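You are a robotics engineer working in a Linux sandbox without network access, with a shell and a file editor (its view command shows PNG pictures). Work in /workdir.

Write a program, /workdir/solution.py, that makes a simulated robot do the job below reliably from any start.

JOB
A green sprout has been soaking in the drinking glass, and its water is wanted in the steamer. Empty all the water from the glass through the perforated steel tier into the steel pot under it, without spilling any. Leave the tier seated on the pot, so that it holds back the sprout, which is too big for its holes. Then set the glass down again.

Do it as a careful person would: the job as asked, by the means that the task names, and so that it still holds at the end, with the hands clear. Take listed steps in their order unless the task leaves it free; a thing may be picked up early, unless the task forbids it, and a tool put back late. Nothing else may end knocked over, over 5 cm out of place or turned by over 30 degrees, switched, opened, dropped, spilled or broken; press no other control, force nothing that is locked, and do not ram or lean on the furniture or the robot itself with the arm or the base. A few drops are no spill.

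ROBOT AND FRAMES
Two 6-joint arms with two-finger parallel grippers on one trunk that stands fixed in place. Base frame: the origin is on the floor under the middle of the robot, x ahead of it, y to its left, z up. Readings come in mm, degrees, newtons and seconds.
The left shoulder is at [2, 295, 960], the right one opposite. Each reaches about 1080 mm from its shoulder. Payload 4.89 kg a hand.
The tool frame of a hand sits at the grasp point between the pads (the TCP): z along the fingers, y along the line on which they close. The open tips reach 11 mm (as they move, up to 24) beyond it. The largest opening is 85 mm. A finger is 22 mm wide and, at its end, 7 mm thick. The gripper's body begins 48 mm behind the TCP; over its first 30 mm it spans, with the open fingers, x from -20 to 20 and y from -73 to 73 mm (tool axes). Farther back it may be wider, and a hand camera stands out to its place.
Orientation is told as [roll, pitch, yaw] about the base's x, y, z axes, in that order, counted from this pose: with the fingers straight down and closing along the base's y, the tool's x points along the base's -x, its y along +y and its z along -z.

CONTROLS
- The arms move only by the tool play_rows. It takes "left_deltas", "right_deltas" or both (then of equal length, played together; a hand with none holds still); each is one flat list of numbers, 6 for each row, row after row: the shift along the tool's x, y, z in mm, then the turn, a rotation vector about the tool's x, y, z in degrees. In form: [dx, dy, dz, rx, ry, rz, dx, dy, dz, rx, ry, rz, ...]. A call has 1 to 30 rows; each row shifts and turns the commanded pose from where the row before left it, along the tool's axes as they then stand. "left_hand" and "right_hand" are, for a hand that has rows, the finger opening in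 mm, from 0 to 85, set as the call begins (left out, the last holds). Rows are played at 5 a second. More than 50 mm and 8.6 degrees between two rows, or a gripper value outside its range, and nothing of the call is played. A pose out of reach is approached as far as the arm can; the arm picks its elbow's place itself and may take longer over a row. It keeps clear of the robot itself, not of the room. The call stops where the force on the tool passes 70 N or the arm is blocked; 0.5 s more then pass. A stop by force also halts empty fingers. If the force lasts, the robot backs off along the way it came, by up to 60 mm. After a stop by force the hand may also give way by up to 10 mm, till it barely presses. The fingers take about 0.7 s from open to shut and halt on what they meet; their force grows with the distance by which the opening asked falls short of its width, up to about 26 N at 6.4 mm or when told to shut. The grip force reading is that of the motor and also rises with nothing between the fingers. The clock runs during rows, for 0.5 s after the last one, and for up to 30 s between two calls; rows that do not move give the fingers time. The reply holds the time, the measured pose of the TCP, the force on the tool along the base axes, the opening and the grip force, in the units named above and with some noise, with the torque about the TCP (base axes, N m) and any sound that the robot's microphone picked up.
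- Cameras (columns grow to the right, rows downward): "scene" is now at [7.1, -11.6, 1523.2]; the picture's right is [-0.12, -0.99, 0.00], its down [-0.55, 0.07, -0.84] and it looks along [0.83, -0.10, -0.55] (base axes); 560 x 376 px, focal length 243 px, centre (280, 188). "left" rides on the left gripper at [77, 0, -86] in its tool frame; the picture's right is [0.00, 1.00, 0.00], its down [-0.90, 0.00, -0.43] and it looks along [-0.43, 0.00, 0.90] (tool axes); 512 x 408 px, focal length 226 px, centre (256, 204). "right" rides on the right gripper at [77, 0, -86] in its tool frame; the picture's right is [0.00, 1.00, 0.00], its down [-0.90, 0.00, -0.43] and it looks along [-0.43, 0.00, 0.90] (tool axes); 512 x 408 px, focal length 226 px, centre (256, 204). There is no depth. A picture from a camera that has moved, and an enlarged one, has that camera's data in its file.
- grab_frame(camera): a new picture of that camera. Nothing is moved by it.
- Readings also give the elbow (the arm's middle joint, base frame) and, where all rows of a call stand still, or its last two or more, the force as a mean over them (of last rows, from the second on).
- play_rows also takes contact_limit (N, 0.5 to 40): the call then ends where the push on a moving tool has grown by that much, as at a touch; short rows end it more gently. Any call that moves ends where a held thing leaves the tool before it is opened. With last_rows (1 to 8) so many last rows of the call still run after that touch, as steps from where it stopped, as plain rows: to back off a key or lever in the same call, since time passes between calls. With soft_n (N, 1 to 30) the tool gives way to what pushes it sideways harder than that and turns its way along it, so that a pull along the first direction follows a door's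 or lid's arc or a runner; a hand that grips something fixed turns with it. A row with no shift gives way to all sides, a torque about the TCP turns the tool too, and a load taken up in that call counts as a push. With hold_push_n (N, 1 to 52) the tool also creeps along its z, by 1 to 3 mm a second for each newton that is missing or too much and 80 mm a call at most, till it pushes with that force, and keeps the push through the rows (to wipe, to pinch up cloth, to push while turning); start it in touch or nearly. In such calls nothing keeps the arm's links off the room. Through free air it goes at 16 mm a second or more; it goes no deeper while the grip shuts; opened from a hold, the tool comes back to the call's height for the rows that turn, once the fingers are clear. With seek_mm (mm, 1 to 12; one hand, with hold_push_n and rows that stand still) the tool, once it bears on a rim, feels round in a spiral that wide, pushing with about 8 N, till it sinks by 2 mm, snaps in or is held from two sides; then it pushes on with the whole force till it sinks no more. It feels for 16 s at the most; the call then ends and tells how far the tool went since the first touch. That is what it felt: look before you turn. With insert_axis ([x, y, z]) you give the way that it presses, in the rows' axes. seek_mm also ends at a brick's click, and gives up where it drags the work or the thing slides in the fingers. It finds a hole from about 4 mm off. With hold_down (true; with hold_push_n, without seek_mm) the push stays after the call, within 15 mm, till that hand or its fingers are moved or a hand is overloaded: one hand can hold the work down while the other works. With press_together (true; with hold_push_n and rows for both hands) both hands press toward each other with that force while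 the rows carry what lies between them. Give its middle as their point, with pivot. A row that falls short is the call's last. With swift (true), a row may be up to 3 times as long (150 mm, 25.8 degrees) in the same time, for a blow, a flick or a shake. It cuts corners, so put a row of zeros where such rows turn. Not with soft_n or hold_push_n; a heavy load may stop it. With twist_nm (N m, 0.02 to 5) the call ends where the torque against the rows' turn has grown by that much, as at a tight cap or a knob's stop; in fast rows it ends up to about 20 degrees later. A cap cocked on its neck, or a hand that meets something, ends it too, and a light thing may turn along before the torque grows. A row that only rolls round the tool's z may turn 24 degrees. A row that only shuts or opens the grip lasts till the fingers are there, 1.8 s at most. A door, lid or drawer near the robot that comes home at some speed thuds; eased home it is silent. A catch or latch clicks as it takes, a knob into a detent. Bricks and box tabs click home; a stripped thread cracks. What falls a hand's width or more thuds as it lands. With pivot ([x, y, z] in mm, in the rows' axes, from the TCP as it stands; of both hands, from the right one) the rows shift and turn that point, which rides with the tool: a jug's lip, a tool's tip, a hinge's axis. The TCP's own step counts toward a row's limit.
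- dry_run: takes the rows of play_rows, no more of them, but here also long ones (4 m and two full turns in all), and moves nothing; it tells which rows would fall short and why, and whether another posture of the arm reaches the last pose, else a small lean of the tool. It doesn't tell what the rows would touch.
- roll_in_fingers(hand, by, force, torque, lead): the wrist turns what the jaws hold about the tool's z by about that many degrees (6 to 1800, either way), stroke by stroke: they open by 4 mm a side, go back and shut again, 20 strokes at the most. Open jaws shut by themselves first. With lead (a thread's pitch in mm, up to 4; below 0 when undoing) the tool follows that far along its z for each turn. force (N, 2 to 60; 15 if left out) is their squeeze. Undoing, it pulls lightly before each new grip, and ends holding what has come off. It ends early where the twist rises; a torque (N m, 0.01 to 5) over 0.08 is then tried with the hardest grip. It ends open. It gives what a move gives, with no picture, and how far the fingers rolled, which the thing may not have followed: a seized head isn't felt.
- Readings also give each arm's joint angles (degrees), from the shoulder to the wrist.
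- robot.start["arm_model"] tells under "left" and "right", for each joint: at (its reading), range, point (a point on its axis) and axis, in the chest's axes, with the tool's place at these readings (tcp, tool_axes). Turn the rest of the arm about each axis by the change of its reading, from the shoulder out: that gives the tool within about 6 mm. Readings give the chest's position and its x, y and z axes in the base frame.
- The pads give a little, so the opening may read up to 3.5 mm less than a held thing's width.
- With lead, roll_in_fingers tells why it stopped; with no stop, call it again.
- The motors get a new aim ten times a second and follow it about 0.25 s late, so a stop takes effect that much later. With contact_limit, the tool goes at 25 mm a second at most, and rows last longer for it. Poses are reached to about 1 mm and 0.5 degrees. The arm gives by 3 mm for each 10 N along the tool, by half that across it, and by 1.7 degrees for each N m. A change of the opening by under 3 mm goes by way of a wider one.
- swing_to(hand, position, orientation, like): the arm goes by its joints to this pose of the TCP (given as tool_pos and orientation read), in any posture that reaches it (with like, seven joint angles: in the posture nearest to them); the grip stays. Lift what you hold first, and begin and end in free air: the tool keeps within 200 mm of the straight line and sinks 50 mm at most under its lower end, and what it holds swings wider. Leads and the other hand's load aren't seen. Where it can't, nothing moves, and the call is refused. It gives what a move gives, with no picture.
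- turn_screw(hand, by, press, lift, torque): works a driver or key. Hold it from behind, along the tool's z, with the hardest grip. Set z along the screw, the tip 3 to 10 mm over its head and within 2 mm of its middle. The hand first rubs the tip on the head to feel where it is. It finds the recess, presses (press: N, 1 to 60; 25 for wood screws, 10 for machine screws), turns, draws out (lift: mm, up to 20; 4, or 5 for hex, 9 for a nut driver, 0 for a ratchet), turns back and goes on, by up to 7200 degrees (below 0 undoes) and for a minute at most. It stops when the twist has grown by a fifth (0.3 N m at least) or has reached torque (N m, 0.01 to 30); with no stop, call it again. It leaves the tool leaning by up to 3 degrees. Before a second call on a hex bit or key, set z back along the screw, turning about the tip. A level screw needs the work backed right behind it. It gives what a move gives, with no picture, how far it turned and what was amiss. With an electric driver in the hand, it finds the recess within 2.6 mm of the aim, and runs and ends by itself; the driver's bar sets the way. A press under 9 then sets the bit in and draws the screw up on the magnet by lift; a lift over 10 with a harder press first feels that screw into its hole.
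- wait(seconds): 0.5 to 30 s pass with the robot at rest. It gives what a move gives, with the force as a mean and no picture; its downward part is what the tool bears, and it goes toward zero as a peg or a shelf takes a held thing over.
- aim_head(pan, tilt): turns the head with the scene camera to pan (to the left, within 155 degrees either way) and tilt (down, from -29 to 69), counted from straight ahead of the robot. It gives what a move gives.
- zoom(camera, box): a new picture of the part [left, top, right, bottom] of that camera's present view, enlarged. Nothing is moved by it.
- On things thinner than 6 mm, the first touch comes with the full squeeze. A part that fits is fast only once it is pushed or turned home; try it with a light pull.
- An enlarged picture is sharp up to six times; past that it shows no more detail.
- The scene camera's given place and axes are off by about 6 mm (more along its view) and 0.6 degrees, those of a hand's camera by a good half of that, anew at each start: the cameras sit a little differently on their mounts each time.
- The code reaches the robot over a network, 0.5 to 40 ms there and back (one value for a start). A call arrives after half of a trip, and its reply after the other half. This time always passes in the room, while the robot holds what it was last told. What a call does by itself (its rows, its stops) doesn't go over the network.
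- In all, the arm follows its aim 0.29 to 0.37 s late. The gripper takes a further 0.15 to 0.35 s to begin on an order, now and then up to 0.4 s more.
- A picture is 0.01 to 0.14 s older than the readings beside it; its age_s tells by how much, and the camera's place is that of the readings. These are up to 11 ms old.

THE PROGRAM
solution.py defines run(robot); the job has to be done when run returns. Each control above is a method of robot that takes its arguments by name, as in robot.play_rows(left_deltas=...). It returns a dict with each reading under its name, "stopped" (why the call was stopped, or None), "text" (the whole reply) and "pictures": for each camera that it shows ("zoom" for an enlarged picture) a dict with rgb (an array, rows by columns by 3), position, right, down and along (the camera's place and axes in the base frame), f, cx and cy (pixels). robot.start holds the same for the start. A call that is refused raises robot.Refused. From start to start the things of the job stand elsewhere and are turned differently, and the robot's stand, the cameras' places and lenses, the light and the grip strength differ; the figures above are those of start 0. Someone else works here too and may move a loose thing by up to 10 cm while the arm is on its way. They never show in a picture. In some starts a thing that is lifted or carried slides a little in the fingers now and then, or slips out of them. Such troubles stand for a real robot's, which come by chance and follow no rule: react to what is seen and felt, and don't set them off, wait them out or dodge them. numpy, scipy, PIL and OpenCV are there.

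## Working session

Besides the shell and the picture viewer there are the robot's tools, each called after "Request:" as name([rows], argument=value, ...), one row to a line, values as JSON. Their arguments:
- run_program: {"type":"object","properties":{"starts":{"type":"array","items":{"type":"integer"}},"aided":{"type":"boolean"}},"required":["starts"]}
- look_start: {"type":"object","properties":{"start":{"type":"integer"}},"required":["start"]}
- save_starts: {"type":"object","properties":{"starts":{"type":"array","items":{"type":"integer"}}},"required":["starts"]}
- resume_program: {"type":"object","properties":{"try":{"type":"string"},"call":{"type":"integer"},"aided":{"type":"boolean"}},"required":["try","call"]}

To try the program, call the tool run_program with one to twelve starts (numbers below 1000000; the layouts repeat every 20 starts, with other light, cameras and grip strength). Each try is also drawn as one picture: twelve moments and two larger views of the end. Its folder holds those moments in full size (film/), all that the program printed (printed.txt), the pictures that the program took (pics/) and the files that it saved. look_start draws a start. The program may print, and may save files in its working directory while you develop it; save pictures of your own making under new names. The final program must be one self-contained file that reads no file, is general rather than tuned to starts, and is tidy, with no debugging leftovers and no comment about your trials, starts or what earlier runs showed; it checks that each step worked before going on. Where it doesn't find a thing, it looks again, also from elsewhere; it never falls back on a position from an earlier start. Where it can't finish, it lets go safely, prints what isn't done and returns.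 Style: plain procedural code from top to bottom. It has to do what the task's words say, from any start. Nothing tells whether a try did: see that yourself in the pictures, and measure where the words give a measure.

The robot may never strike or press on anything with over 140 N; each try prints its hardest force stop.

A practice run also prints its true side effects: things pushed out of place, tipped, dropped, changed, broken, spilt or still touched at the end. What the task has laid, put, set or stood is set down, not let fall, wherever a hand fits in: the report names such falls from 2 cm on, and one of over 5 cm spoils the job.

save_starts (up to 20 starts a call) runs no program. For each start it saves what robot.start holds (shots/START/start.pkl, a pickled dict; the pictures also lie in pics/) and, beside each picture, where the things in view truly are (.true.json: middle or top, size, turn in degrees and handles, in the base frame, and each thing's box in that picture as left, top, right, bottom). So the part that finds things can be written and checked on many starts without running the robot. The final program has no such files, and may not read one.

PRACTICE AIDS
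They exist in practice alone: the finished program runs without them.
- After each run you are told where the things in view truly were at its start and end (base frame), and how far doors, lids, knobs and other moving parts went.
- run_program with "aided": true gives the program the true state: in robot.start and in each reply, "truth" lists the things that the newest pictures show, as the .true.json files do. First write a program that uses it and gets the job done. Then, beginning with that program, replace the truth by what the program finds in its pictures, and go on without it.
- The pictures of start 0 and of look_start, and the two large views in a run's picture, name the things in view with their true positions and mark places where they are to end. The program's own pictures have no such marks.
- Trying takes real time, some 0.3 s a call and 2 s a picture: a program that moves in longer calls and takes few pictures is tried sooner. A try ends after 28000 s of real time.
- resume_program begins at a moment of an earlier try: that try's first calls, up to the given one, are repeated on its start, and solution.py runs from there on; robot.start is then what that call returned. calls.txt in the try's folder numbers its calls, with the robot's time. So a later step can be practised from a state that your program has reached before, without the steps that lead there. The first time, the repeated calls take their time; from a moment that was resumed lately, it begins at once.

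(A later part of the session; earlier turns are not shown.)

```bash
cd /workdir && cp solution.py dev/sol_v4.py && wc -l solution.py && sed -n 1,420p solution.py
```

```text
725 solution.py
"""Empties the drinking glass through the steamer's perforated tier and sets the glass down again.

The right hand holds the glass from the side and tips it about its lip over the middle of the tier.
Lengths are in mm and angles in degrees, in the base frame unless a name or comment says otherwise.
"""
import cv2
import numpy as np
from numpy.linalg import norm
from scipy.ndimage import map_coordinates
from scipy.optimize import least_squares
from scipy.spatial.transform import Rotation

UP = np.array([0.0, 0.0, 1.0])
LEVEL = np.array([1.0, 1.0, 0.0])
FINGERS_DOWN = np.diag([-1.0, 1.0, -1.0])

# Sizes of the things.
GLASS_HEIGHT, GLASS_TOP_R, GLASS_FOOT_R = 112.0, 36.0, 28.0
RIM_HEIGHT, RIM_R = 137.0, 104.3            # the tier's rim, over the worktop
PLATE_DEPTH, PLATE_R = 52.0, 80.0           # the perforated plate, under the rim
HANDLE_OUT, HANDLE_HALF, HANDLE_DEPTHS = 139.0, 35.0, (13.0, 66.0)

# The hand in tool axes: half its open outline as (z, y), and its corners while it holds the glass.
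HAND_OUTLINE = [(11, 0), (11, 50), (-10, 51), (-25, 54), (-35, 64), (-48, 73), (-80, 73), (-100, 55),
                (-142, 45), (-200, 48), (-300, 48)]
HAND_CORNERS = np.array([(sx * x, sy * y, z) for sx in (-1, 1) for sy in (-1, 1)
                         for x, y, z in [(11, 40, 20), (11, 42, -20), (20, 68, -48), (20, 68, -80),
                                         (54, 0, -90), (38, 38, -90), (32, 32, -142)]]
                        + [(x, y, z) for x in (62, 96) for y in (-18, 18) for z in (-72, -108)], float)

# Postures close to the robot, and the head's pan and tilt and the hand's azimuth for looking around.
LEFT_ASIDE, RIGHT_ASIDE = np.array([320.0, 340.0, 1290.0]), np.array([400.0, -400.0, 1280.0])
READY, READY_JOINTS = np.array([560.0, -380.0, 1220.0]), [-17, -7, 0, 98, -23, -56, -14]
VIEWS = [(0, 35, 35), (15, 40, 55), (-15, 40, 15), (40, 40, 75), (-40, 40, -15)]

# The glass widens upward, so a low grip holds it best. The more the hand is pitched down, the lower it
# can grip with its body clear of the worktop, but the less far it reaches.
GRIP_HEIGHT_BY_PITCH = {16: 40.0, 10: 50.0, 4: 60.0}
OPEN, GRIP = 85.0, 53.0

# Stands of the hand at the glass, as (distance behind its axis, height over the grip), and tilts of the glass.
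ABOVE, BEHIND, CLOSE, GRASP = (200, 150), (180, 10), (90, 6), (-3, 0)
LIFTED, HOVERING, RAISED = (-3, 20), (-3, 95), (20, 165)
TILTS_TO_BRIM = [2, 6, 11, 16, 21, 26, 31, 35, 38, 40]
TILTS_POURING = [*range(42, 101, 2), 103, 108, 114, 120, 126, 130]
ATTEMPTS = 6

NOW = {}                                    # the latest readings


def require(condition, setback):
    if not condition:
        raise RuntimeError(setback)


# ---------------------------------------------------------------- geometry

def unit(v):
    return v / norm(v, axis=-1, keepdims=True)


def heading(azimuth):
    """Level unit vector(s) at an azimuth."""
    a = np.radians(azimuth)
    return np.stack([np.cos(a), np.sin(a), np.zeros_like(a)], -1)


def azimuth_of(v):
    return float(np.degrees(np.arctan2(v[1], v[0])))


def turn(rotation_vector):
    return Rotation.from_rotvec(rotation_vector, degrees=True).as_matrix()


def turn_between(axes, other_axes):
    """The rotation vector, in the first axes, that leads to the other axes."""
    return Rotation.from_matrix(axes.T @ other_axes).as_rotvec(degrees=True)


def level_hand(azimuth, pitch):
    """Tool axes with the fingers along an azimuth and pitched down, and the camera on top."""
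    z = np.cos(np.radians(pitch)) * heading(azimuth) - np.sin(np.radians(pitch)) * UP
    y = heading(azimuth - 90.0)
    return np.column_stack([np.cross(y, z), y, z])


def pose_facing(point, azimuth, pitch, behind, height):
    return point - behind * heading(azimuth) + height * UP, level_hand(azimuth, pitch)


def pose_at_glass(foot, azimuth, pitch, stand):
    return pose_facing(foot + UP * GRIP_HEIGHT_BY_PITCH[pitch], azimuth, pitch, *stand)


# ---------------------------------------------------------------- pictures

def project(pic, points):
    rel = points - pic["position"]
    depth = np.maximum(rel @ pic["along"], 1.0)
    return np.stack([pic["cx"] + pic["f"] * (rel @ pic["right"]) / depth,
                     pic["cy"] + pic["f"] * (rel @ pic["down"]) / depth], -1)


def pixels_per_mm(pic, point):
    return pic["f"] / max((point - pic["position"]) @ pic["along"], 50.0)


def sample(image, uv):
    return map_coordinates(image, [uv[..., 1] - 0.5, uv[..., 0] - 0.5], order=1, mode="nearest")


def in_view(pic, uv):
    height, width = pic["rgb"].shape[:2]
    return (uv[..., 0] > 2) & (uv[..., 0] < width - 2) & (uv[..., 1] > 2) & (uv[..., 1] < height - 2)


def silhouette(pic, points):
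    """The pixels that a convex body covers."""
    corners = np.clip(project(pic, points) - 0.5, -4000, 4000).round().astype(np.int32)
    return cv2.fillConvexPoly(np.zeros(pic["light"].shape, np.uint8), cv2.convexHull(corners), 1) > 0


def with_features(pic):
    """Adds maps of log brightness and of the glass's and the sprout's greens, free of colour cast."""
    rgb = cv2.GaussianBlur(pic["rgb"].astype(np.float32), (0, 0), 0.7)
    pixels = rgb[::3, ::3].reshape(-1, 3) + 1.0
    low, high = np.percentile(pixels[:, 1], [40, 97])
    pixels = pixels[(pixels[:, 1] >= low) & (pixels[:, 1] <= high)]
    chroma = np.log(pixels / pixels[:, 1:2])
    cast = np.median(chroma, 0)
    for _ in range(3):
        off = norm(chroma - cast, axis=1)
        cast = chroma[off <= max(0.12, np.percentile(off, 10))].mean(0)
    r, g, b = np.moveaxis(rgb / np.exp(cast).astype(np.float32), -1, 0)
    return dict(pic, light=np.log((r + g + b) / 3 + 20),
                tint=np.minimum(g - 0.6 * r - 0.4 * b, 3 * (g - b) + 0.2 * g) / (g + 40),
                leaf=np.minimum(g - r, 0.5 * (g - b)) / (g + 40))


def camera_offset(pic):
    """How far a hand camera sits to the right of its given place, from the gripper's symmetry."""
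    down, across = np.gradient(cv2.GaussianBlur(pic["light"], (0, 0), 1.0)[int(pic["cy"]) + 20:])
    size = np.sqrt(down ** 2 + across ** 2 + 0.02 ** 2)
    down, across = down / size, across / size
    shifts = np.arange(-36, 37)
    match = [np.mean((down * np.roll(down[:, ::-1], s, 1) - across * np.roll(across[:, ::-1], s, 1))[:, 36:-36])
             for s in shifts]
    gripper_depth = 83.0
    return -shifts[np.argmax(match)] / 2 * gripper_depth / pic["f"]


def fit_outline(pic, guess, spread, outline, place, edge_strength, reaches):
    """Pulls a model's outline onto edges; gives its parameters and the share of it that found an edge."""
    x = np.array(guess, float)
    for reach in reaches:
        local, normal = outline(x)
        uv = project(pic, place(x, local))
        steps = np.arange(-reach, reach + 0.01, 0.25)
        strength = edge_strength(uv[:, None] + normal[:, None] * steps[:, None], normal[:, None])
        target = uv + normal * steps[(strength * (1 - 0.3 * (steps / reach) ** 2)).argmax(1), None]
        weight = np.clip(strength.max(1), 0, 1) * in_view(pic, target)

        def miss(y):
            return ((project(pic, place(y, local)) - target) * normal).sum(1)

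        x = least_squares(lambda y: np.r_[weight * miss(y), (y - guess) / spread], x,
                          loss="cauchy", f_scale=max(0.7, reach / 5)).x
    return x, float(np.mean((weight > 0.4) & (np.abs(miss(x)) < 0.5 * reach)))


# ---------------------------------------------------------------- seeing the glass

def glass_points():
    """Points round the foot, then as many round the top, from the middle of the foot."""
    ring = heading(np.arange(0, 360, 7.5))
    return np.vstack([ring * GLASS_FOOT_R, ring * GLASS_TOP_R + UP * GLASS_HEIGHT])


def place_glass(glass, local):
    """A glass is given by its middle and its lean about the base's x and y."""
    return glass[:3] + (local - UP * GLASS_HEIGHT / 2) @ turn([glass[3], glass[4], 0.0]).T


def fit_glass(pic, guess, spread, reach_mm, hidden_below=-1.0):
    """Fits the glass's silhouette; gives the glass and the share of its silhouette that is confirmed."""
    scale = pixels_per_mm(pic, guess[:3])
    band = max(1.5, 2.5 * scale)
    tint = np.clip(cv2.GaussianBlur(pic["tint"], (0, 0), max(0.5, 0.6 * scale)), 0, 0.06) / 0.05

    def outline(glass):
        points = glass_points()
        uv = project(pic, place_glass(glass, points))
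        hull = cv2.convexHull(uv.astype(np.float32), returnPoints=False)[:, 0]
        hull = np.r_[hull, hull[0]]
        edges = np.diff(uv[hull], axis=0)
        length = np.r_[0, np.cumsum(norm(edges, axis=1))]
        at = np.linspace(0, length[-1], 120, endpoint=False)
        along = unit(edges[np.searchsorted(length, at, side="right") - 1])
        local = np.stack([np.interp(at, length, points[hull, k]) for k in range(3)], -1)
        seen = local[:, 2] > hidden_below
        return local[seen], np.stack([along[seen, 1], -along[seen, 0]], -1)

    def edge_strength(uv, normal):
        inside = sample(tint, uv - 2 * band * normal) - sample(tint, uv + band * normal)
        sharp = sample(tint, uv - 0.5 * band * normal) - sample(tint, uv + 0.5 * band * normal)
        step = np.abs(sample(pic["light"], uv - normal) - sample(pic["light"], uv + normal))
        return np.clip(inside, 0, 0.8) * (0.5 + np.clip(sharp, 0, 1) + 2 * step)

    reaches = [max(3.0, mm * scale) for mm in (reach_mm, reach_mm, reach_mm / 2, 3, 2.5)]
    return fit_outline(pic, guess, np.array(spread, float), outline, place_glass, edge_strength, reaches)


def find_glass(pic):
    """The middle of the foot of the glass that stands upright within reach, or None."""
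    tinted = (cv2.GaussianBlur(pic["tint"], (0, 0), 0.8) > 0.035).astype(np.uint8)
    tinted = cv2.morphologyEx(tinted, cv2.MORPH_OPEN, np.ones((3, 3), np.uint8))
    _, labels, stats, centres = cv2.connectedComponentsWithStats(tinted)
    best, best_score = None, 0.62
    for k in 1 + np.argsort(-stats[1:, cv2.CC_STAT_AREA])[:20]:
        area = stats[k, cv2.CC_STAT_AREA]
        if area < 60:
            break
        ray = (pic["along"] + pic["right"] * (centres[k, 0] - pic["cx"]) / pic["f"]
               + pic["down"] * (centres[k, 1] - pic["cy"]) / pic["f"])
        depth = pic["f"] * np.sqrt(GLASS_HEIGHT * 2 * GLASS_TOP_R / area)
        for _ in range(2):
            body = place_glass(np.r_[pic["position"] + ray * depth, 0, 0], glass_points())
            depth *= np.sqrt(max(silhouette(pic, body).sum(), 1) / area)
        middle = pic["position"] + ray * depth
        if not (300 < middle[0] < 1500 and abs(middle[1]) < 800 and 550 < middle[2] < 1200):
            continue
        glass, confirmed = fit_glass(pic, np.r_[middle, 0, 0], [60, 60, 60, 0.001, 0.001], 14)
        covered, blob = silhouette(pic, place_glass(glass, glass_points())), labels == k
        score = 0.5 * confirmed + 0.5 * (covered & blob).sum() / (covered | blob).sum()
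        if score > best_score:
            best, best_score = glass[:3] - UP * GLASS_HEIGHT / 2, score
    return best


def shows_water(pic, glass):
    """Whether the dark line of a water surface crosses the near wall of the held glass."""
    heights = np.arange(22, 96, 0.5)[:, None, None]
    radii = np.interp(heights, [0, GLASS_HEIGHT], [GLASS_FOOT_R, GLASS_TOP_R])
    wall = heading(azimuth_of(pic["position"] - glass[:3]) + np.arange(-30, 31, 5.0)) * radii + UP * heights
    light = np.median(sample(pic["light"], project(pic, place_glass(glass, wall))), axis=1)
    return (np.minimum(light[:-12], light[12:]) - light[6:-6]).max() > 0.05


# ---------------------------------------------------------------- seeing the steamer

def plate_contrast(pic, rim):
    """Strength of the pattern of holes on the part of the plate that shows through the tier's opening."""
    disc = (heading(np.arange(0, 360, 5.0))[:, None] * np.arange(10, PLATE_R - 8, 4.0)[:, None]).reshape(-1, 3)
    points, eye = rim - UP * PLATE_DEPTH + disc, pic["position"]
    crossing = eye + (points - eye) * (rim[2] - eye[2]) / (points[:, 2:] - eye[2])
    uv = project(pic, points[norm(crossing - rim, axis=1) < RIM_R - 10])
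    uv = uv[in_view(pic, uv)]
    if len(uv) < 40:
        return 0.0
    smooth = cv2.GaussianBlur(pic["light"], (0, 0), max(1.5, 8 * pixels_per_mm(pic, rim)))
    return float(np.median(np.abs(sample(pic["light"] - smooth, uv))))


def rim_candidates(pic, near, span):
    """Middles of rim-sized circles level with near and within span of it, with their votes, best first."""
    cell = 2.5
    offsets = np.arange(-span - 115, span + 115.1, cell)
    grid = near + np.stack(np.meshgrid(offsets, offsets, [0.0], indexing="ij"), -1)[:, :, 0]
    uv = project(pic, grid)
    light = cv2.GaussianBlur(pic["light"], (0, 0), max(0.3, 1.2 * pixels_per_mm(pic, near)))
    gx, gy = np.gradient(sample(light, uv))
    edge = (gx + 1j * gy) ** 2 / (gx ** 2 + gy ** 2 + 0.03 ** 2) * in_view(pic, uv)
    around = np.arange(-46, 47) * cell
    around = around[:, None] + 1j * around + 1e-6
    ring = np.exp(-0.5 * ((np.abs(around) - RIM_R) / 3.0) ** 2)
    kernel = ring / ring.sum() * (around / np.abs(around)) ** 2
    votes = sum(cv2.filter2D(part(edge).astype(np.float32), -1, part(kernel).astype(np.float32),
                             borderType=cv2.BORDER_CONSTANT) for part in (np.real, np.imag))
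    votes[norm(grid - near, axis=-1) > span] = 0
    peaks = (votes == cv2.dilate(votes, np.ones((9, 9)))) & (votes > 0.12)
    return sorted(zip(grid[peaks], votes[peaks]), key=lambda peak: -peak[1])[:6]


def fit_rim(pic, guess):
    """Fits the tier's bright rim; gives its middle and the share of it that is confirmed."""
    scale = pixels_per_mm(pic, guess)
    gap = max(1.5, 2.2 * scale)

    def outline(rim):
        local = heading(np.arange(0, 360, 3.0)) * RIM_R
        along = unit(project(pic, rim + local + 0.01 * np.cross(UP, local)) - project(pic, rim + local))
        return local, np.stack([along[:, 1], -along[:, 0]], -1)

    def edge_strength(uv, normal):
        sides = [sample(pic["light"], uv + s * gap * normal) for s in (-1, 1)]
        return (sample(pic["light"], uv) - 0.75 * np.maximum(*sides) - 0.25 * np.minimum(*sides)) / 0.2

    reaches = [max(2.5, mm * scale) for mm in (6, 5, 3, 3)]
    return fit_outline(pic, guess, np.array([30.0, 30.0, 10.0]), outline, np.add, edge_strength, reaches)


def find_steamer(pic, near, span):
    """The middle of the tier's rim, a circle with a perforated plate under it, or None."""
    best, best_score = None, 0.0
    for guess, votes in rim_candidates(pic, near, span):
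        rim, confirmed = fit_rim(pic, guess)
        holes = plate_contrast(pic, rim)
        score = confirmed + votes + 3 * min(holes, 0.15)
        if confirmed > 0.45 and holes > 0.04 and score > best_score:
            best, best_score = rim, score
    return best


def handle_points(azimuth):
    """Points along the four wire handles of the tier and the pot, from the middle of the rim."""
    wire = ([(out, s * HANDLE_HALF) for out in np.arange(RIM_R + 4, HANDLE_OUT - 4, 5.0) for s in (-1, 1)]
            + [(HANDLE_OUT, y) for y in np.arange(-HANDLE_HALF + 5, HANDLE_HALF - 4, 5.0)])
    return np.array([s * out * heading(azimuth) + y * heading(azimuth + 90.0) - UP * depth
                     for out, y in wire for s in (-1, 1) for depth in HANDLE_DEPTHS])


def find_handles(pic, rim):
    """The azimuth of the line through the handles, which glint, or None."""
    scale = pixels_per_mm(pic, rim)
    size = 2 * int(8 * scale + 1) + 1
    glint = cv2.morphologyEx(pic["light"], cv2.MORPH_TOPHAT, np.ones((size, size), np.uint8))
    glint = cv2.GaussianBlur(np.minimum(glint, 0.6), (0, 0), max(0.5, 2 * scale))
    azimuths, scores = np.arange(0, 180, 2.0), []
    for azimuth in azimuths:
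        points = handle_points(azimuth)
        sight = points[:, None] + unit(pic["position"] - rim - points)[:, None] * np.arange(0, 300, 5.0)[:, None]
        hidden = ((norm(sight[..., :2], axis=-1) < RIM_R) & (sight[..., 2] < 2)).any(1)
        uv = project(pic, rim + points[~hidden])
        scores.append(sample(glint, uv[in_view(pic, uv)]).sum() / (len(uv) + 10))
    scores = np.array(scores)
    best = azimuths[scores.argmax()]
    rival = scores[np.abs((azimuths - best + 90) % 180 - 90) > 45].max()
    return best if scores.max() > 1.25 * rival else None


def shows_sprout(pic, rim):
    """Whether a patch of leaf green lies within the tier's opening."""
    opening = silhouette(pic, rim + heading(np.arange(0, 360, 10.0)) * RIM_R)
    return (opening & (pic["leaf"] > 0.06)).sum() > 150 * pixels_per_mm(pic, rim) ** 2


# ---------------------------------------------------------------- moving and looking

def tool_pose(hand="right"):
    axes = Rotation.from_euler("xyz", NOW[hand + "_orientation"], degrees=True).as_matrix() @ FINGERS_DOWN
    return np.array(NOW[hand + "_tool_pos"], float), axes


def rows_through(poses, hand="right"):
    """The flat list of rows that leads from where the tool is through the poses."""
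    rows = []
    for (position, axes), (next_position, next_axes) in zip([tool_pose(hand), *poses], poses):
        rows += [*((next_position - position) @ axes), *turn_between(axes, next_axes)]
    return [float(value) for value in rows]


def in_reach(robot, poses):
    return "every row is in reach" in robot.dry_run(right_deltas=rows_through(poses))["text"]


def play(robot, poses, hand="right", **options):
    """Goes through the poses, one to a row, and checks that the tool has got there."""
    for first in range(0, len(poses), 30):
        part = poses[first:first + 30]
        NOW.update(robot.play_rows(**{hand + "_deltas": rows_through(part, hand)}, **options))
        require(not NOW["stopped"], NOW["stopped"])
        position, axes = tool_pose(hand)
        require(norm(position - part[-1][0]) < 12 and norm(turn_between(axes, part[-1][1])) < 4,
                "the hand fell short of its pose")


def move(robot, position, axes, step=40.0, hand="right", **options):
    """Goes along a straight line, easing in and out, by step mm a row at most, and comes to rest."""
    start, start_axes = tool_pose(hand)
    spin = turn_between(start_axes, axes)
    count = int(1.6 * max(norm(position - start), 5.5 * norm(spin)) / step) + 1
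    shares = np.r_[(1 - np.cos(np.pi * np.arange(1, count + 1) / count)) / 2, 1.0]
    play(robot, [(start + s * (position - start), start_axes @ turn(s * spin)) for s in shares], hand, **options)


def set_fingers(robot, opening):
    NOW.update(robot.play_rows(right_deltas=[0.0] * 24, right_hand=opening))


def holds_glass():
    return GRIP + 1.2 < NOW["right_opening"] < 2 * GLASS_TOP_R


def look(robot, camera):
    return with_features(robot.grab_frame(camera=camera)["pictures"][camera])


def look_from_hand(robot, job):
    pic = look(robot, "right")
    if "camera offset" not in job:
        job["camera offset"] = camera_offset(pic)
    return dict(pic, position=pic["position"] + job["camera offset"] * pic["right"])


def look_from_head(robot, job):
    """An enlarged picture of the steamer and what lies round it."""
    view = job["head view"]
    height, width = view["rgb"].shape[:2]
    middle = project(view, job["rim"] - UP * PLATE_DEPTH)
    half = 230 * pixels_per_mm(view, job["rim"])
    box = np.clip(np.r_[middle - half, middle + half], 0, [width, height, width, height])
    return with_features(robot.zoom(camera="scene", box=[int(edge) for edge in box])["pictures"]["zoom"])


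def follow_steamer(robot, job):
    """Looks at the steamer again, notes a new place, and tells whether it is in place, moved or unseen."""
    pic = look_from_head(robot, job)
    seen = find_steamer(pic, job["rim from head"], 130)
    if seen is None:
```

```bash
cd /workdir && sed -n 420,1000p solution.py
```

```text
    if seen is None:
        return "unseen"
    shift = (seen - job["rim from head"]) * LEVEL
    if norm(shift) < 10:
        return "in place"
    job.update({"rim": job["rim"] + shift, "rim from head": seen, "handles": find_handles(pic, seen)})
    return "moved"


def glass_sits_well(robot, job):
    """Whether the glass is about in the middle of the level hand; notes where, and if it shows water."""
    pic = look_from_hand(robot, job)
    position, axes = tool_pose()
    foot, top = (position + ring.mean(0) @ axes.T for ring in np.split(job["glass in hand"], 2))
    lean = np.degrees(np.cross(UP, unit(top - foot)))
    glass, confirmed = fit_glass(pic, np.r_[(foot + top) / 2, lean[:2]], [8, 8, 8, 6, 6], 12, hidden_below=20)
    slide = (glass[:3] - position - UP * (GLASS_HEIGHT / 2 - GRIP_HEIGHT_BY_PITCH[job["pitch"]])) @ axes
    print("DEV", int(NOW["clock"]), slide.round(), glass[3:].round(), round(confirmed, 2), NOW["right_opening"], int(shows_water(pic, glass)))
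    if confirmed < 0.55 or np.any(np.abs(slide) > [18, 8, 15]) or norm(glass[3:]) > 15:
        return False
    job["glass in hand"] = (place_glass(glass, glass_points()) - position) @ axes
    job["water"] = shows_water(pic, glass)
    return True


def check_hold(robot, job):
    require(holds_glass(), "the glass has left the fingers")
    require(glass_sits_well(robot, job), "the glass has slid too far in the fingers")


# ---------------------------------------------------------------- planning

def gap_to_steamer(job, points):
    """The least level distance of the points from the steamer and its handles."""
    rel = (points - job["rim"]) * LEVEL
    if job["handles"] is None:
        return norm(rel, axis=1).min() - np.hypot(HANDLE_OUT, HANDLE_HALF) - 5
    along_and_across = np.abs(rel @ heading(job["handles"] + np.array([0.0, 90.0])).T)
    beyond_handles = np.maximum(along_and_across - [HANDLE_OUT + 5, HANDLE_HALF + 7], 0)
    return min(norm(rel, axis=1).min() - RIM_R, norm(beyond_handles, axis=1).min())


def hand_gap(job, foot, azimuth):
    """How closely the open hand passes the steamer on its way to or from a glass."""
    return gap_to_steamer(job, np.array([foot + (z - behind) * heading(azimuth) + s * y * heading(azimuth + 90.0)
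                                         for z, y in HAND_OUTLINE for behind in range(0, 190, 10) for s in (-1, 1)]))


def choose_way(robot, job, foot, pitches):
    """The azimuth and pitch with which the hand best reaches a glass at foot past the steamer, or None."""
    gaps = {azimuth: hand_gap(job, foot, azimuth) for azimuth in np.arange(0, 76, 2.5)}
    merits = {(azimuth, pitch): min(gap, 40) - 0.1 * abs(azimuth - 40) + 0.4 * pitch
              for azimuth, gap in gaps.items() if gap > -3 for pitch in pitches}
    for way in sorted(merits, key=merits.get, reverse=True):
        if in_reach(robot, [pose_at_glass(foot, *way, stand) for stand in (ABOVE, BEHIND, GRASP, RAISED)]):
            return way
    return None


def pouring_poses(job, azimuth, tilts):
    """Tool poses that tip the glass to the hand's left, with its lip low over the middle of the tier."""
    upright, toward = level_hand(azimuth, job["pitch"]), heading(azimuth + 70.0)
    glass = job["glass in hand"] @ upright.T
    top = np.split(glass, 2)[1]
    lip = top[(top @ toward).argmax()]
    parts = np.vstack([glass, HAND_CORNERS @ upright.T]) - lip
    poses = []
    for tilt in tilts:
        tipped = turn(np.cross(UP, toward) * tilt)
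        height = np.interp(tilt, [0, 30], [28, 16]) - (parts @ tipped.T)[:, 2].min()
        short_of_middle = np.interp(tilt, [55, 90], [10, 30])
        poses.append((job["rim"] - toward * short_of_middle + UP * height - tipped @ lip, tipped @ upright))
    return poses


def choose_pouring_azimuth(robot, job):
    """A direction for the hand, about in line with the arm, in which the whole pour is in reach."""
    in_line = azimuth_of(job["rim"] - [60, -420, 0])
    for azimuth in in_line + np.array([5, -5, 15, -15]):
        if in_reach(robot, pouring_poses(job, azimuth, range(0, 131, 10))):
            return azimuth
    raise RuntimeError("the steamer is out of reach")


def choose_spot(robot, job):
    """Where the glass stood or, if the steamer is in the way there, a little to the hand's right."""
    for shift in range(0, 81, 20):
        spot = job["foot"] + shift * heading(job["azimuth"] - 105.0)
        way = choose_way(robot, job, spot, [job["pitch"]])
        if way is not None and gap_to_steamer(job, spot + glass_points()) > 5:
            return spot, way
    raise RuntimeError("there is no free spot for the glass")


# ---------------------------------------------------------------- the steps

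def make_ready(robot):
    """Takes the left hand out of the view and holds the right one level, facing the work."""
    move(robot, LEFT_ASIDE, FINGERS_DOWN, hand="left")
    move(robot, RIGHT_ASIDE, FINGERS_DOWN)
    orientation = Rotation.from_matrix(level_hand(20, 20) @ FINGERS_DOWN.T).as_euler("xyz", degrees=True)
    NOW.update(robot.swing_to(hand="right", position=READY.tolist(), orientation=orientation.tolist(),
                              like=READY_JOINTS))
    require(not NOW["stopped"], NOW["stopped"])


def glance(robot, job, pan, tilt, azimuth):
    """Rough places of the glass's foot and the steamer's rim from one view of head and hand, or None."""
    move(robot, READY, level_hand(azimuth, 20))
    NOW.update(robot.aim_head(pan=pan, tilt=tilt))
    pics = [look_from_hand(robot, job), look(robot, "scene")]
    for foot in (find_glass(pic) for pic in pics):
        if foot is not None:
            for rim in (find_steamer(pic, foot + UP * RIM_HEIGHT, 550) for pic in pics):
                if rim is not None and abs(rim[2] - foot[2] - RIM_HEIGHT) < 40:
                    return foot, rim
    return None


def survey(robot, job):
    """Finds the glass and the steamer, measures them from close by and keeps the head on the steamer."""
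    for pan, tilt, azimuth in VIEWS:
        rough = glance(robot, job, pan, tilt, azimuth)
        if rough is None:
            continue
        foot, rim = rough
        move(robot, *pose_facing((foot + rim - UP * RIM_HEIGHT) / 2, np.clip(azimuth, 15, 55), 20, 340, 290))
        sight = rim - [0, 0, 1520]
        NOW.update(robot.aim_head(pan=azimuth_of(sight), tilt=float(np.degrees(np.arcsin(-unit(sight)[2])))))
        pic = look_from_hand(robot, job)
        foot, rim = find_glass(pic), find_steamer(pic, rim, 130)
        if foot is None or rim is None:
            continue
        job.update({"foot": foot, "rim": rim, "handles": find_handles(pic, rim), "head view": look(robot, "scene")})
        pic = look_from_head(robot, job)
        job["rim from head"] = find_steamer(pic, rim, 30)
        if job["rim from head"] is None:
            continue
        if job["handles"] is None:
            job["handles"] = find_handles(pic, job["rim from head"])
        return
    raise RuntimeError("an upright glass and the steamer are not both to be seen")


def take_glass(robot, job):
    """Goes in from the side, looking at both things at every stop, grips the glass and raises it."""
    way = choose_way(robot, job, job["foot"], GRIP_HEIGHT_BY_PITCH)
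    require(way is not None, "the hand has no clear way to the glass")
    job["azimuth"], job["pitch"] = way
    for stand in (ABOVE, BEHIND, CLOSE):
        move(robot, *pose_at_glass(job["foot"], *way, stand), step=30)
        foot = find_glass(look_from_hand(robot, job))
        require(foot is not None and norm((foot - job["foot"]) * LEVEL) < 20, "the glass is not seen in its place")
        require(follow_steamer(robot, job) == "in place", "the steamer is not seen in its place")
        require(hand_gap(job, foot, job["azimuth"]) > -5, "the steamer is in the hand's way")
        job["foot"] = foot
    job["rim"][2] = foot[2] + RIM_HEIGHT
    print("DEV foot", foot.round(), "rim", job["rim"].round(), job["handles"], way[0], way[1], "gap", round(hand_gap(job, foot, way[0])))

    position, axes = pose_at_glass(foot, *way, GRASP)
    move(robot, position, axes, step=15, contact_limit=8)
    job["glass in hand"] = (foot + glass_points() - position) @ axes
    require(glass_sits_well(robot, job), "the glass is not between the fingers")
    set_fingers(robot, GRIP)
    require(holds_glass(), "the fingers have not closed on the glass")
    job["holding"] = True
    move(robot, *pose_at_glass(foot, *way, LIFTED), step=8)
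    require(holds_glass(), "the glass has left the fingers")
    move(robot, *pose_at_glass(foot, *way, RAISED), step=20)
    check_hold(robot, job)


def carry_over_tier(robot, job):
    """Brings the upright glass over the steamer, wherever that now stands; gives the hand's azimuth."""
    require(follow_steamer(robot, job) != "unseen", "the steamer is not seen")
    for _ in range(4):
        azimuth = choose_pouring_azimuth(robot, job)
        move(robot, *pouring_poses(job, azimuth, [0])[0], step=20)
        check_hold(robot, job)
        if follow_steamer(robot, job) == "in place":
            return azimuth
    raise RuntimeError("the steamer is not seen under the glass")


def pour(robot, job, azimuth):
    """Tips the glass slowly till it is well past level, lets it drain and rights it again."""
    try:
        play(robot, pouring_poses(job, azimuth, TILTS_TO_BRIM))
        play(robot, pouring_poses(job, azimuth, TILTS_POURING))
        NOW.update(robot.wait(seconds=3))
    finally:
        if holds_glass():
            tilt = norm(turn_between(level_hand(azimuth, job["pitch"]), tool_pose()[1]))
            play(robot, pouring_poses(job, azimuth, [*np.arange(tilt - 3, 0, -5.0), 0, 0]))
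    check_hold(robot, job)
    require(not job["water"], "there is still water in the glass")
    job["emptied"] = True


def lower_till_it_bears(robot, lowest):
    """Feels its way down, and takes a touch for the worktop once it comes twice at the same height."""
    touches = []
    for _ in range(8):
        position, axes = tool_pose()
        descent = [(position - UP * depth, axes) for depth in np.arange(2, min(61, position[2] - lowest), 2.0)]
        require(descent, "the glass does not meet the worktop")
        NOW.update(robot.play_rows(right_deltas=rows_through(descent), contact_limit=3))
        require(holds_glass(), "the glass has left the fingers")
        if NOW["stopped"]:
            touches.append(NOW["right_tool_pos"][2])
            print("DEV touch", NOW["right_tool_pos"][2])
            if len(touches) > 1 and touches[-2] - touches[-1] < 2:
                return
    raise RuntimeError("the glass does not come to rest on the worktop")


def set_down(robot, job):
    """Carries the glass to a free spot and stands it there, however low it may hang in the fingers."""
    position, axes = tool_pose()
    if gap_to_steamer(job, position[None]) < 0 and not glass_sits_well(robot, job):
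        move(robot, position + UP * 100, axes, step=20)
    for _ in range(3):
        spot, way = choose_spot(robot, job)
        move(robot, *pose_at_glass(spot, *way, RAISED), step=25)
        if follow_steamer(robot, job) != "moved":
            break
    job.update({"foot": spot, "azimuth": way[0]})
    move(robot, *pose_at_glass(spot, *way, HOVERING), step=20)
    lower_till_it_bears(robot, spot[2] + 15)
    job["holding"] = False
    set_fingers(robot, OPEN)


def withdraw(robot, job):
    """Opens the hand, draws it back out of the way of the glass and lifts it clear."""
    if NOW["right_opening"] < OPEN - 3:
        set_fingers(robot, OPEN)
    require(NOW["right_opening"] > OPEN - 3, "the fingers do not open")
    position, axes = tool_pose()
    if "azimuth" in job and position[2] < job["foot"][2] + RIM_HEIGHT + 30:
        back = max(0, CLOSE[0] - (job["foot"] - position) @ heading(job["azimuth"]))
        move(robot, position - back * heading(job["azimuth"]), axes, step=20)
        move(robot, *pose_at_glass(job["foot"], job["azimuth"], job["pitch"], ABOVE))
    else:
        move(robot, position + UP * 30 - 50 * axes[:, 2], axes)


def let_go(robot, job):
    """Sets the glass down if it is held and takes the empty hand away."""
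    if job["holding"] and not holds_glass():
        job.update({"holding": False, "slipped": True})
    if job["holding"]:
        set_down(robot, job)
    withdraw(robot, job)


def inspect(robot, job):
    """Checks that the glass stands upright, that the tier is seated and that it holds the sprout."""
    standing = find_glass(look_from_hand(robot, job))
    require(standing is not None and abs(standing[2] - job["foot"][2]) < 20, "the glass is not seen standing")
    move(robot, READY, level_hand(35, 20))
    pic = look_from_head(robot, job)
    rim = find_steamer(pic, job["rim from head"], 130)
    require(rim is not None and abs(rim[2] - job["rim from head"][2]) < 10, "the tier is not seen seated on the pot")
    if not shows_sprout(pic, rim):
        move(robot, *pose_facing(rim, 40, 20, 170, 175))
        job["emptied"] = shows_sprout(look_from_hand(robot, job), rim)
        require(job["emptied"], "the sprout is not seen on the tier")


def attempt(step, robot, *arguments):
    """Runs a step and tells whether it worked."""
    try:
        step(robot, *arguments)
    except (RuntimeError, robot.Refused) as setback:
        print(f"Setback: {setback}")
        return False
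    return True


def whole_job(robot, job):
    survey(robot, job)
    if not job["emptied"]:
        take_glass(robot, job)
        pour(robot, job, carry_over_tier(robot, job))
        let_go(robot, job)
    inspect(robot, job)


def run(robot):
    NOW.update(robot.start)
    job = {"holding": False, "emptied": False, "slipped": False}
    done = False
    if attempt(make_ready, robot):
        for _ in range(ATTEMPTS):
            done = attempt(whole_job, robot, job)
            if done or not any(attempt(let_go, robot, job) for _ in range(3)):
                break
    if job["slipped"]:
        print("Not done: the glass slipped out of the fingers, so water may have been spilt.")
    if not job["emptied"]:
        print("Not done: the glass has not been emptied into the steamer.")
    elif not done:
        print("Not done: the glass standing free and the tier seated on the pot are not confirmed.")
    else:
        print("The glass is empty and stands on the worktop; the seated tier holds the sprout.")
```

```bash
cd /workdir && ls runs; for d in runs/015*; do echo $d; ls $d; done; diff dev/sol_v2.py solution.py
```

```text
002_start0
003_start0
004_start0
005_start0
006_start0
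006_start15
006_start4
006_start5
007_start1
007_start11
007_start12
007_start14
007_start16
007_start17
007_start18
007_start2
007_start3
007_start6
007_start7
007_start8
008_start2
010_start12
010_start15
010_start4
010_start9
011_start15
012_start100
012_start101
012_start102
012_start103
012_start104
012_start105
012_start106
012_start107
012_start108
012_start109
012_start110
012_start111
013_start105
013_start110
013_start15
013_start2
014_start5
015_start104
015_start105
015_start107
015_start110
015_start15
015_start2
runs/015_start104
calls.txt
film
film.png
pics
printed.txt
solution.py
runs/015_start105
calls.txt
film
film.png
pics
printed.txt
solution.py
runs/015_start107
calls.txt
film
film.png
pics
printed.txt
solution.py
runs/015_start110
calls.txt
film
film.png
pics
printed.txt
solution.py
runs/015_start15
calls.txt
film
film.png
pics
printed.txt
solution.py
runs/015_start2
calls.txt
film
film.png
pics
printed.txt
solution.py
28c28
<                                          (32, 32, -95), (32, 32, -142)]]
---
>                                          (54, 0, -90), (38, 38, -90), (32, 32, -142)]]
36,39c36,43
< # Holding and pouring. A pose at the glass is (distance behind its axis, height over its foot, pitch).
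< OPEN, GRIP = 85.0, 56.0
< ABOVE, BEHIND, CLOSE, GRASP = (200, 200, 15), (180, 60, 4), (90, 60, 4), (-3, 58, 4)
< LIFTED, HOVERING, RAISED = (-3, 78, 4), (-3, 133, 4), (30, 223, 4)
---
> # The glass widens upward, so a low grip holds it best. The more the hand is pitched down, the lower it
> # can grip with its body clear of the worktop, but the less far it reaches.
> GRIP_HEIGHT_BY_PITCH = {16: 40.0, 10: 50.0, 4: 60.0}
> OPEN, GRIP = 85.0, 53.0
> 
> # Stands of the hand at the glass, as (distance behind its axis, height over the grip), and tilts of the glass.
> ABOVE, BEHIND, CLOSE, GRASP = (200, 150), (180, 10), (90, 6), (-3, 0)
> LIFTED, HOVERING, RAISED = (-3, 20), (-3, 95), (20, 165)
84,86c88,93
< def pose_at(foot, azimuth, stand):
<     behind, height, pitch = stand
<     return foot - behind * heading(azimuth) + height * UP, level_hand(azimuth, pitch)
---
> def pose_facing(point, azimuth, pitch, behind, height):
>     return point - behind * heading(azimuth) + height * UP, level_hand(azimuth, pitch)
> 
> 
> def pose_at_glass(foot, azimuth, pitch, stand):
>     return pose_facing(foot + UP * GRIP_HEIGHT_BY_PITCH[pitch], azimuth, pitch, *stand)
360c367
< def play(robot, poses, hand="right"):
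---
> def play(robot, poses, hand="right", **options):
364c371
<         NOW.update(robot.play_rows(**{hand + "_deltas": rows_through(part, hand)}))
---
>         NOW.update(robot.play_rows(**{hand + "_deltas": rows_through(part, hand)}, **options))
371c378
< def move(robot, position, axes, step=40.0, hand="right"):
---
> def move(robot, position, axes, step=40.0, hand="right", **options):
377c384
<     play(robot, [(start + s * (position - start), start_axes @ turn(s * spin)) for s in shares], hand)
---
>     play(robot, [(start + s * (position - start), start_axes @ turn(s * spin)) for s in shares], hand, **options)
429,430c436,438
<     print("DEV hold", NOW["clock"], ((glass[:3] - position) @ axes).round(), glass[3:].round(), round(confirmed, 2), NOW["right_opening"], shows_water(pic, glass))
<     if confirmed < 0.55 or np.any(np.abs((glass[:3] - position) @ axes) > [22, 8, 15]) or norm(glass[3:]) > 15:
---
>     slide = (glass[:3] - position - UP * (GLASS_HEIGHT / 2 - GRIP_HEIGHT_BY_PITCH[job["pitch"]])) @ axes
>     print("DEV", int(NOW["clock"]), slide.round(), glass[3:].round(), round(confirmed, 2), NOW["right_opening"], int(shows_water(pic, glass)))
>     if confirmed < 0.55 or np.any(np.abs(slide) > [18, 8, 15]) or norm(glass[3:]) > 15:
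460,466c468,475
< def choose_azimuth(robot, job, foot):
<     """The direction from which the hand best reaches a glass at foot past the steamer, or None."""
<     gaps = {azimuth: hand_gap(job, foot, azimuth) for azimuth in np.arange(0, 81, 2.5)}
<     for azimuth in sorted(gaps, key=lambda a: 0.1 * abs(a - 40) - min(gaps[a], 45)):
<         way = [pose_at(foot, azimuth, stand) for stand in (ABOVE, BEHIND, GRASP, RAISED)]
<         if gaps[azimuth] > -3 and in_reach(robot, way):
<             return azimuth
---
> def choose_way(robot, job, foot, pitches):
>     """The azimuth and pitch with which the hand best reaches a glass at foot past the steamer, or None."""
>     gaps = {azimuth: hand_gap(job, foot, azimuth) for azimuth in np.arange(0, 76, 2.5)}
>     merits = {(azimuth, pitch): min(gap, 40) - 0.1 * abs(azimuth - 40) + 0.4 * pitch
>               for azimuth, gap in gaps.items() if gap > -3 for pitch in pitches}
>     for way in sorted(merits, key=merits.get, reverse=True):
>         if in_reach(robot, [pose_at_glass(foot, *way, stand) for stand in (ABOVE, BEHIND, GRASP, RAISED)]):
>             return way
472c481
<     upright, toward = level_hand(azimuth, GRASP[2]), heading(azimuth + 70.0)
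---
>     upright, toward = level_hand(azimuth, job["pitch"]), heading(azimuth + 70.0)
498,501c507,510
<         spot = job["foot"] + shift * heading(job["azimuth"] - 90.0)
<         azimuth = choose_azimuth(robot, job, spot)
<         if azimuth is not None and gap_to_steamer(job, spot + glass_points()) > 5:
<             return spot, azimuth
---
>         spot = job["foot"] + shift * heading(job["azimuth"] - 105.0)
>         way = choose_way(robot, job, spot, [job["pitch"]])
>         if way is not None and gap_to_steamer(job, spot + glass_points()) > 5:
>             return spot, way
537c546
<         move(robot, *pose_at((foot + rim - UP * RIM_HEIGHT) / 2, np.clip(azimuth, 15, 55), (340, 290, 20)))
---
>         move(robot, *pose_facing((foot + rim - UP * RIM_HEIGHT) / 2, np.clip(azimuth, 15, 55), 20, 340, 290))
557,559c566,568
<     azimuth = choose_azimuth(robot, job, job["foot"])
<     require(azimuth is not None, "the hand has no clear way to the glass")
<     job["azimuth"] = azimuth
---
>     way = choose_way(robot, job, job["foot"], GRIP_HEIGHT_BY_PITCH)
>     require(way is not None, "the hand has no clear way to the glass")
>     job["azimuth"], job["pitch"] = way
561c570
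<         move(robot, *pose_at(job["foot"], azimuth, stand), step=30)
---
>         move(robot, *pose_at_glass(job["foot"], *way, stand), step=30)
563,564c572
<         require(foot is not None and norm((foot - job["foot"]) * LEVEL) < 20 and hand_gap(job, foot, azimuth) > -5,
<                 "the glass is not seen in its place")
---
>         require(foot is not None and norm((foot - job["foot"]) * LEVEL) < 20, "the glass is not seen in its place")
565a574
>         require(hand_gap(job, foot, job["azimuth"]) > -5, "the steamer is in the hand's way")
568c577
<     print("DEV foot", foot.round(), "rim", job["rim"].round(), job["handles"], "az", azimuth, "gap", round(hand_gap(job, foot, azimuth)))
---
>     print("DEV foot", foot.round(), "rim", job["rim"].round(), job["handles"], way[0], way[1], "gap", round(hand_gap(job, foot, way[0])))
570,571c579,580
<     position, axes = pose_at(foot, azimuth, GRASP)
<     move(robot, position, axes, step=15)
---
>     position, axes = pose_at_glass(foot, *way, GRASP)
>     move(robot, position, axes, step=15, contact_limit=8)
577c586
<     move(robot, *pose_at(foot, azimuth, LIFTED), step=8)
---
>     move(robot, *pose_at_glass(foot, *way, LIFTED), step=8)
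579c588
<     move(robot, *pose_at(foot, azimuth, RAISED), step=20)
---
>     move(robot, *pose_at_glass(foot, *way, RAISED), step=20)
603c612
<             tilt = norm(turn_between(level_hand(azimuth, GRASP[2]), tool_pose()[1]))
---
>             tilt = norm(turn_between(level_hand(azimuth, job["pitch"]), tool_pose()[1]))
621c630
<             print("DEV touch", NOW["clock"], NOW["right_tool_pos"], NOW["right_force"][2], NOW["right_opening"])
---
>             print("DEV touch", NOW["right_tool_pos"][2])
633,634c642,643
<         spot, azimuth = choose_spot(robot, job)
<         move(robot, *pose_at(spot, azimuth, RAISED), step=25)
---
>         spot, way = choose_spot(robot, job)
>         move(robot, *pose_at_glass(spot, *way, RAISED), step=25)
637,639c646,648
<     job.update({"foot": spot, "azimuth": azimuth})
<     move(robot, *pose_at(spot, azimuth, HOVERING), step=20)
<     lower_till_it_bears(robot, spot[2] + 33)
---
>     job.update({"foot": spot, "azimuth": way[0]})
>     move(robot, *pose_at_glass(spot, *way, HOVERING), step=20)
>     lower_till_it_bears(robot, spot[2] + 15)
653c662
<         move(robot, *pose_at(job["foot"], job["azimuth"], ABOVE))
---
>         move(robot, *pose_at_glass(job["foot"], job["azimuth"], job["pitch"], ABOVE))
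676c685
<         move(robot, *pose_at(rim, 40, (170, 175, 20)))
---
>         move(robot, *pose_facing(rim, 40, 20, 170, 175))
```

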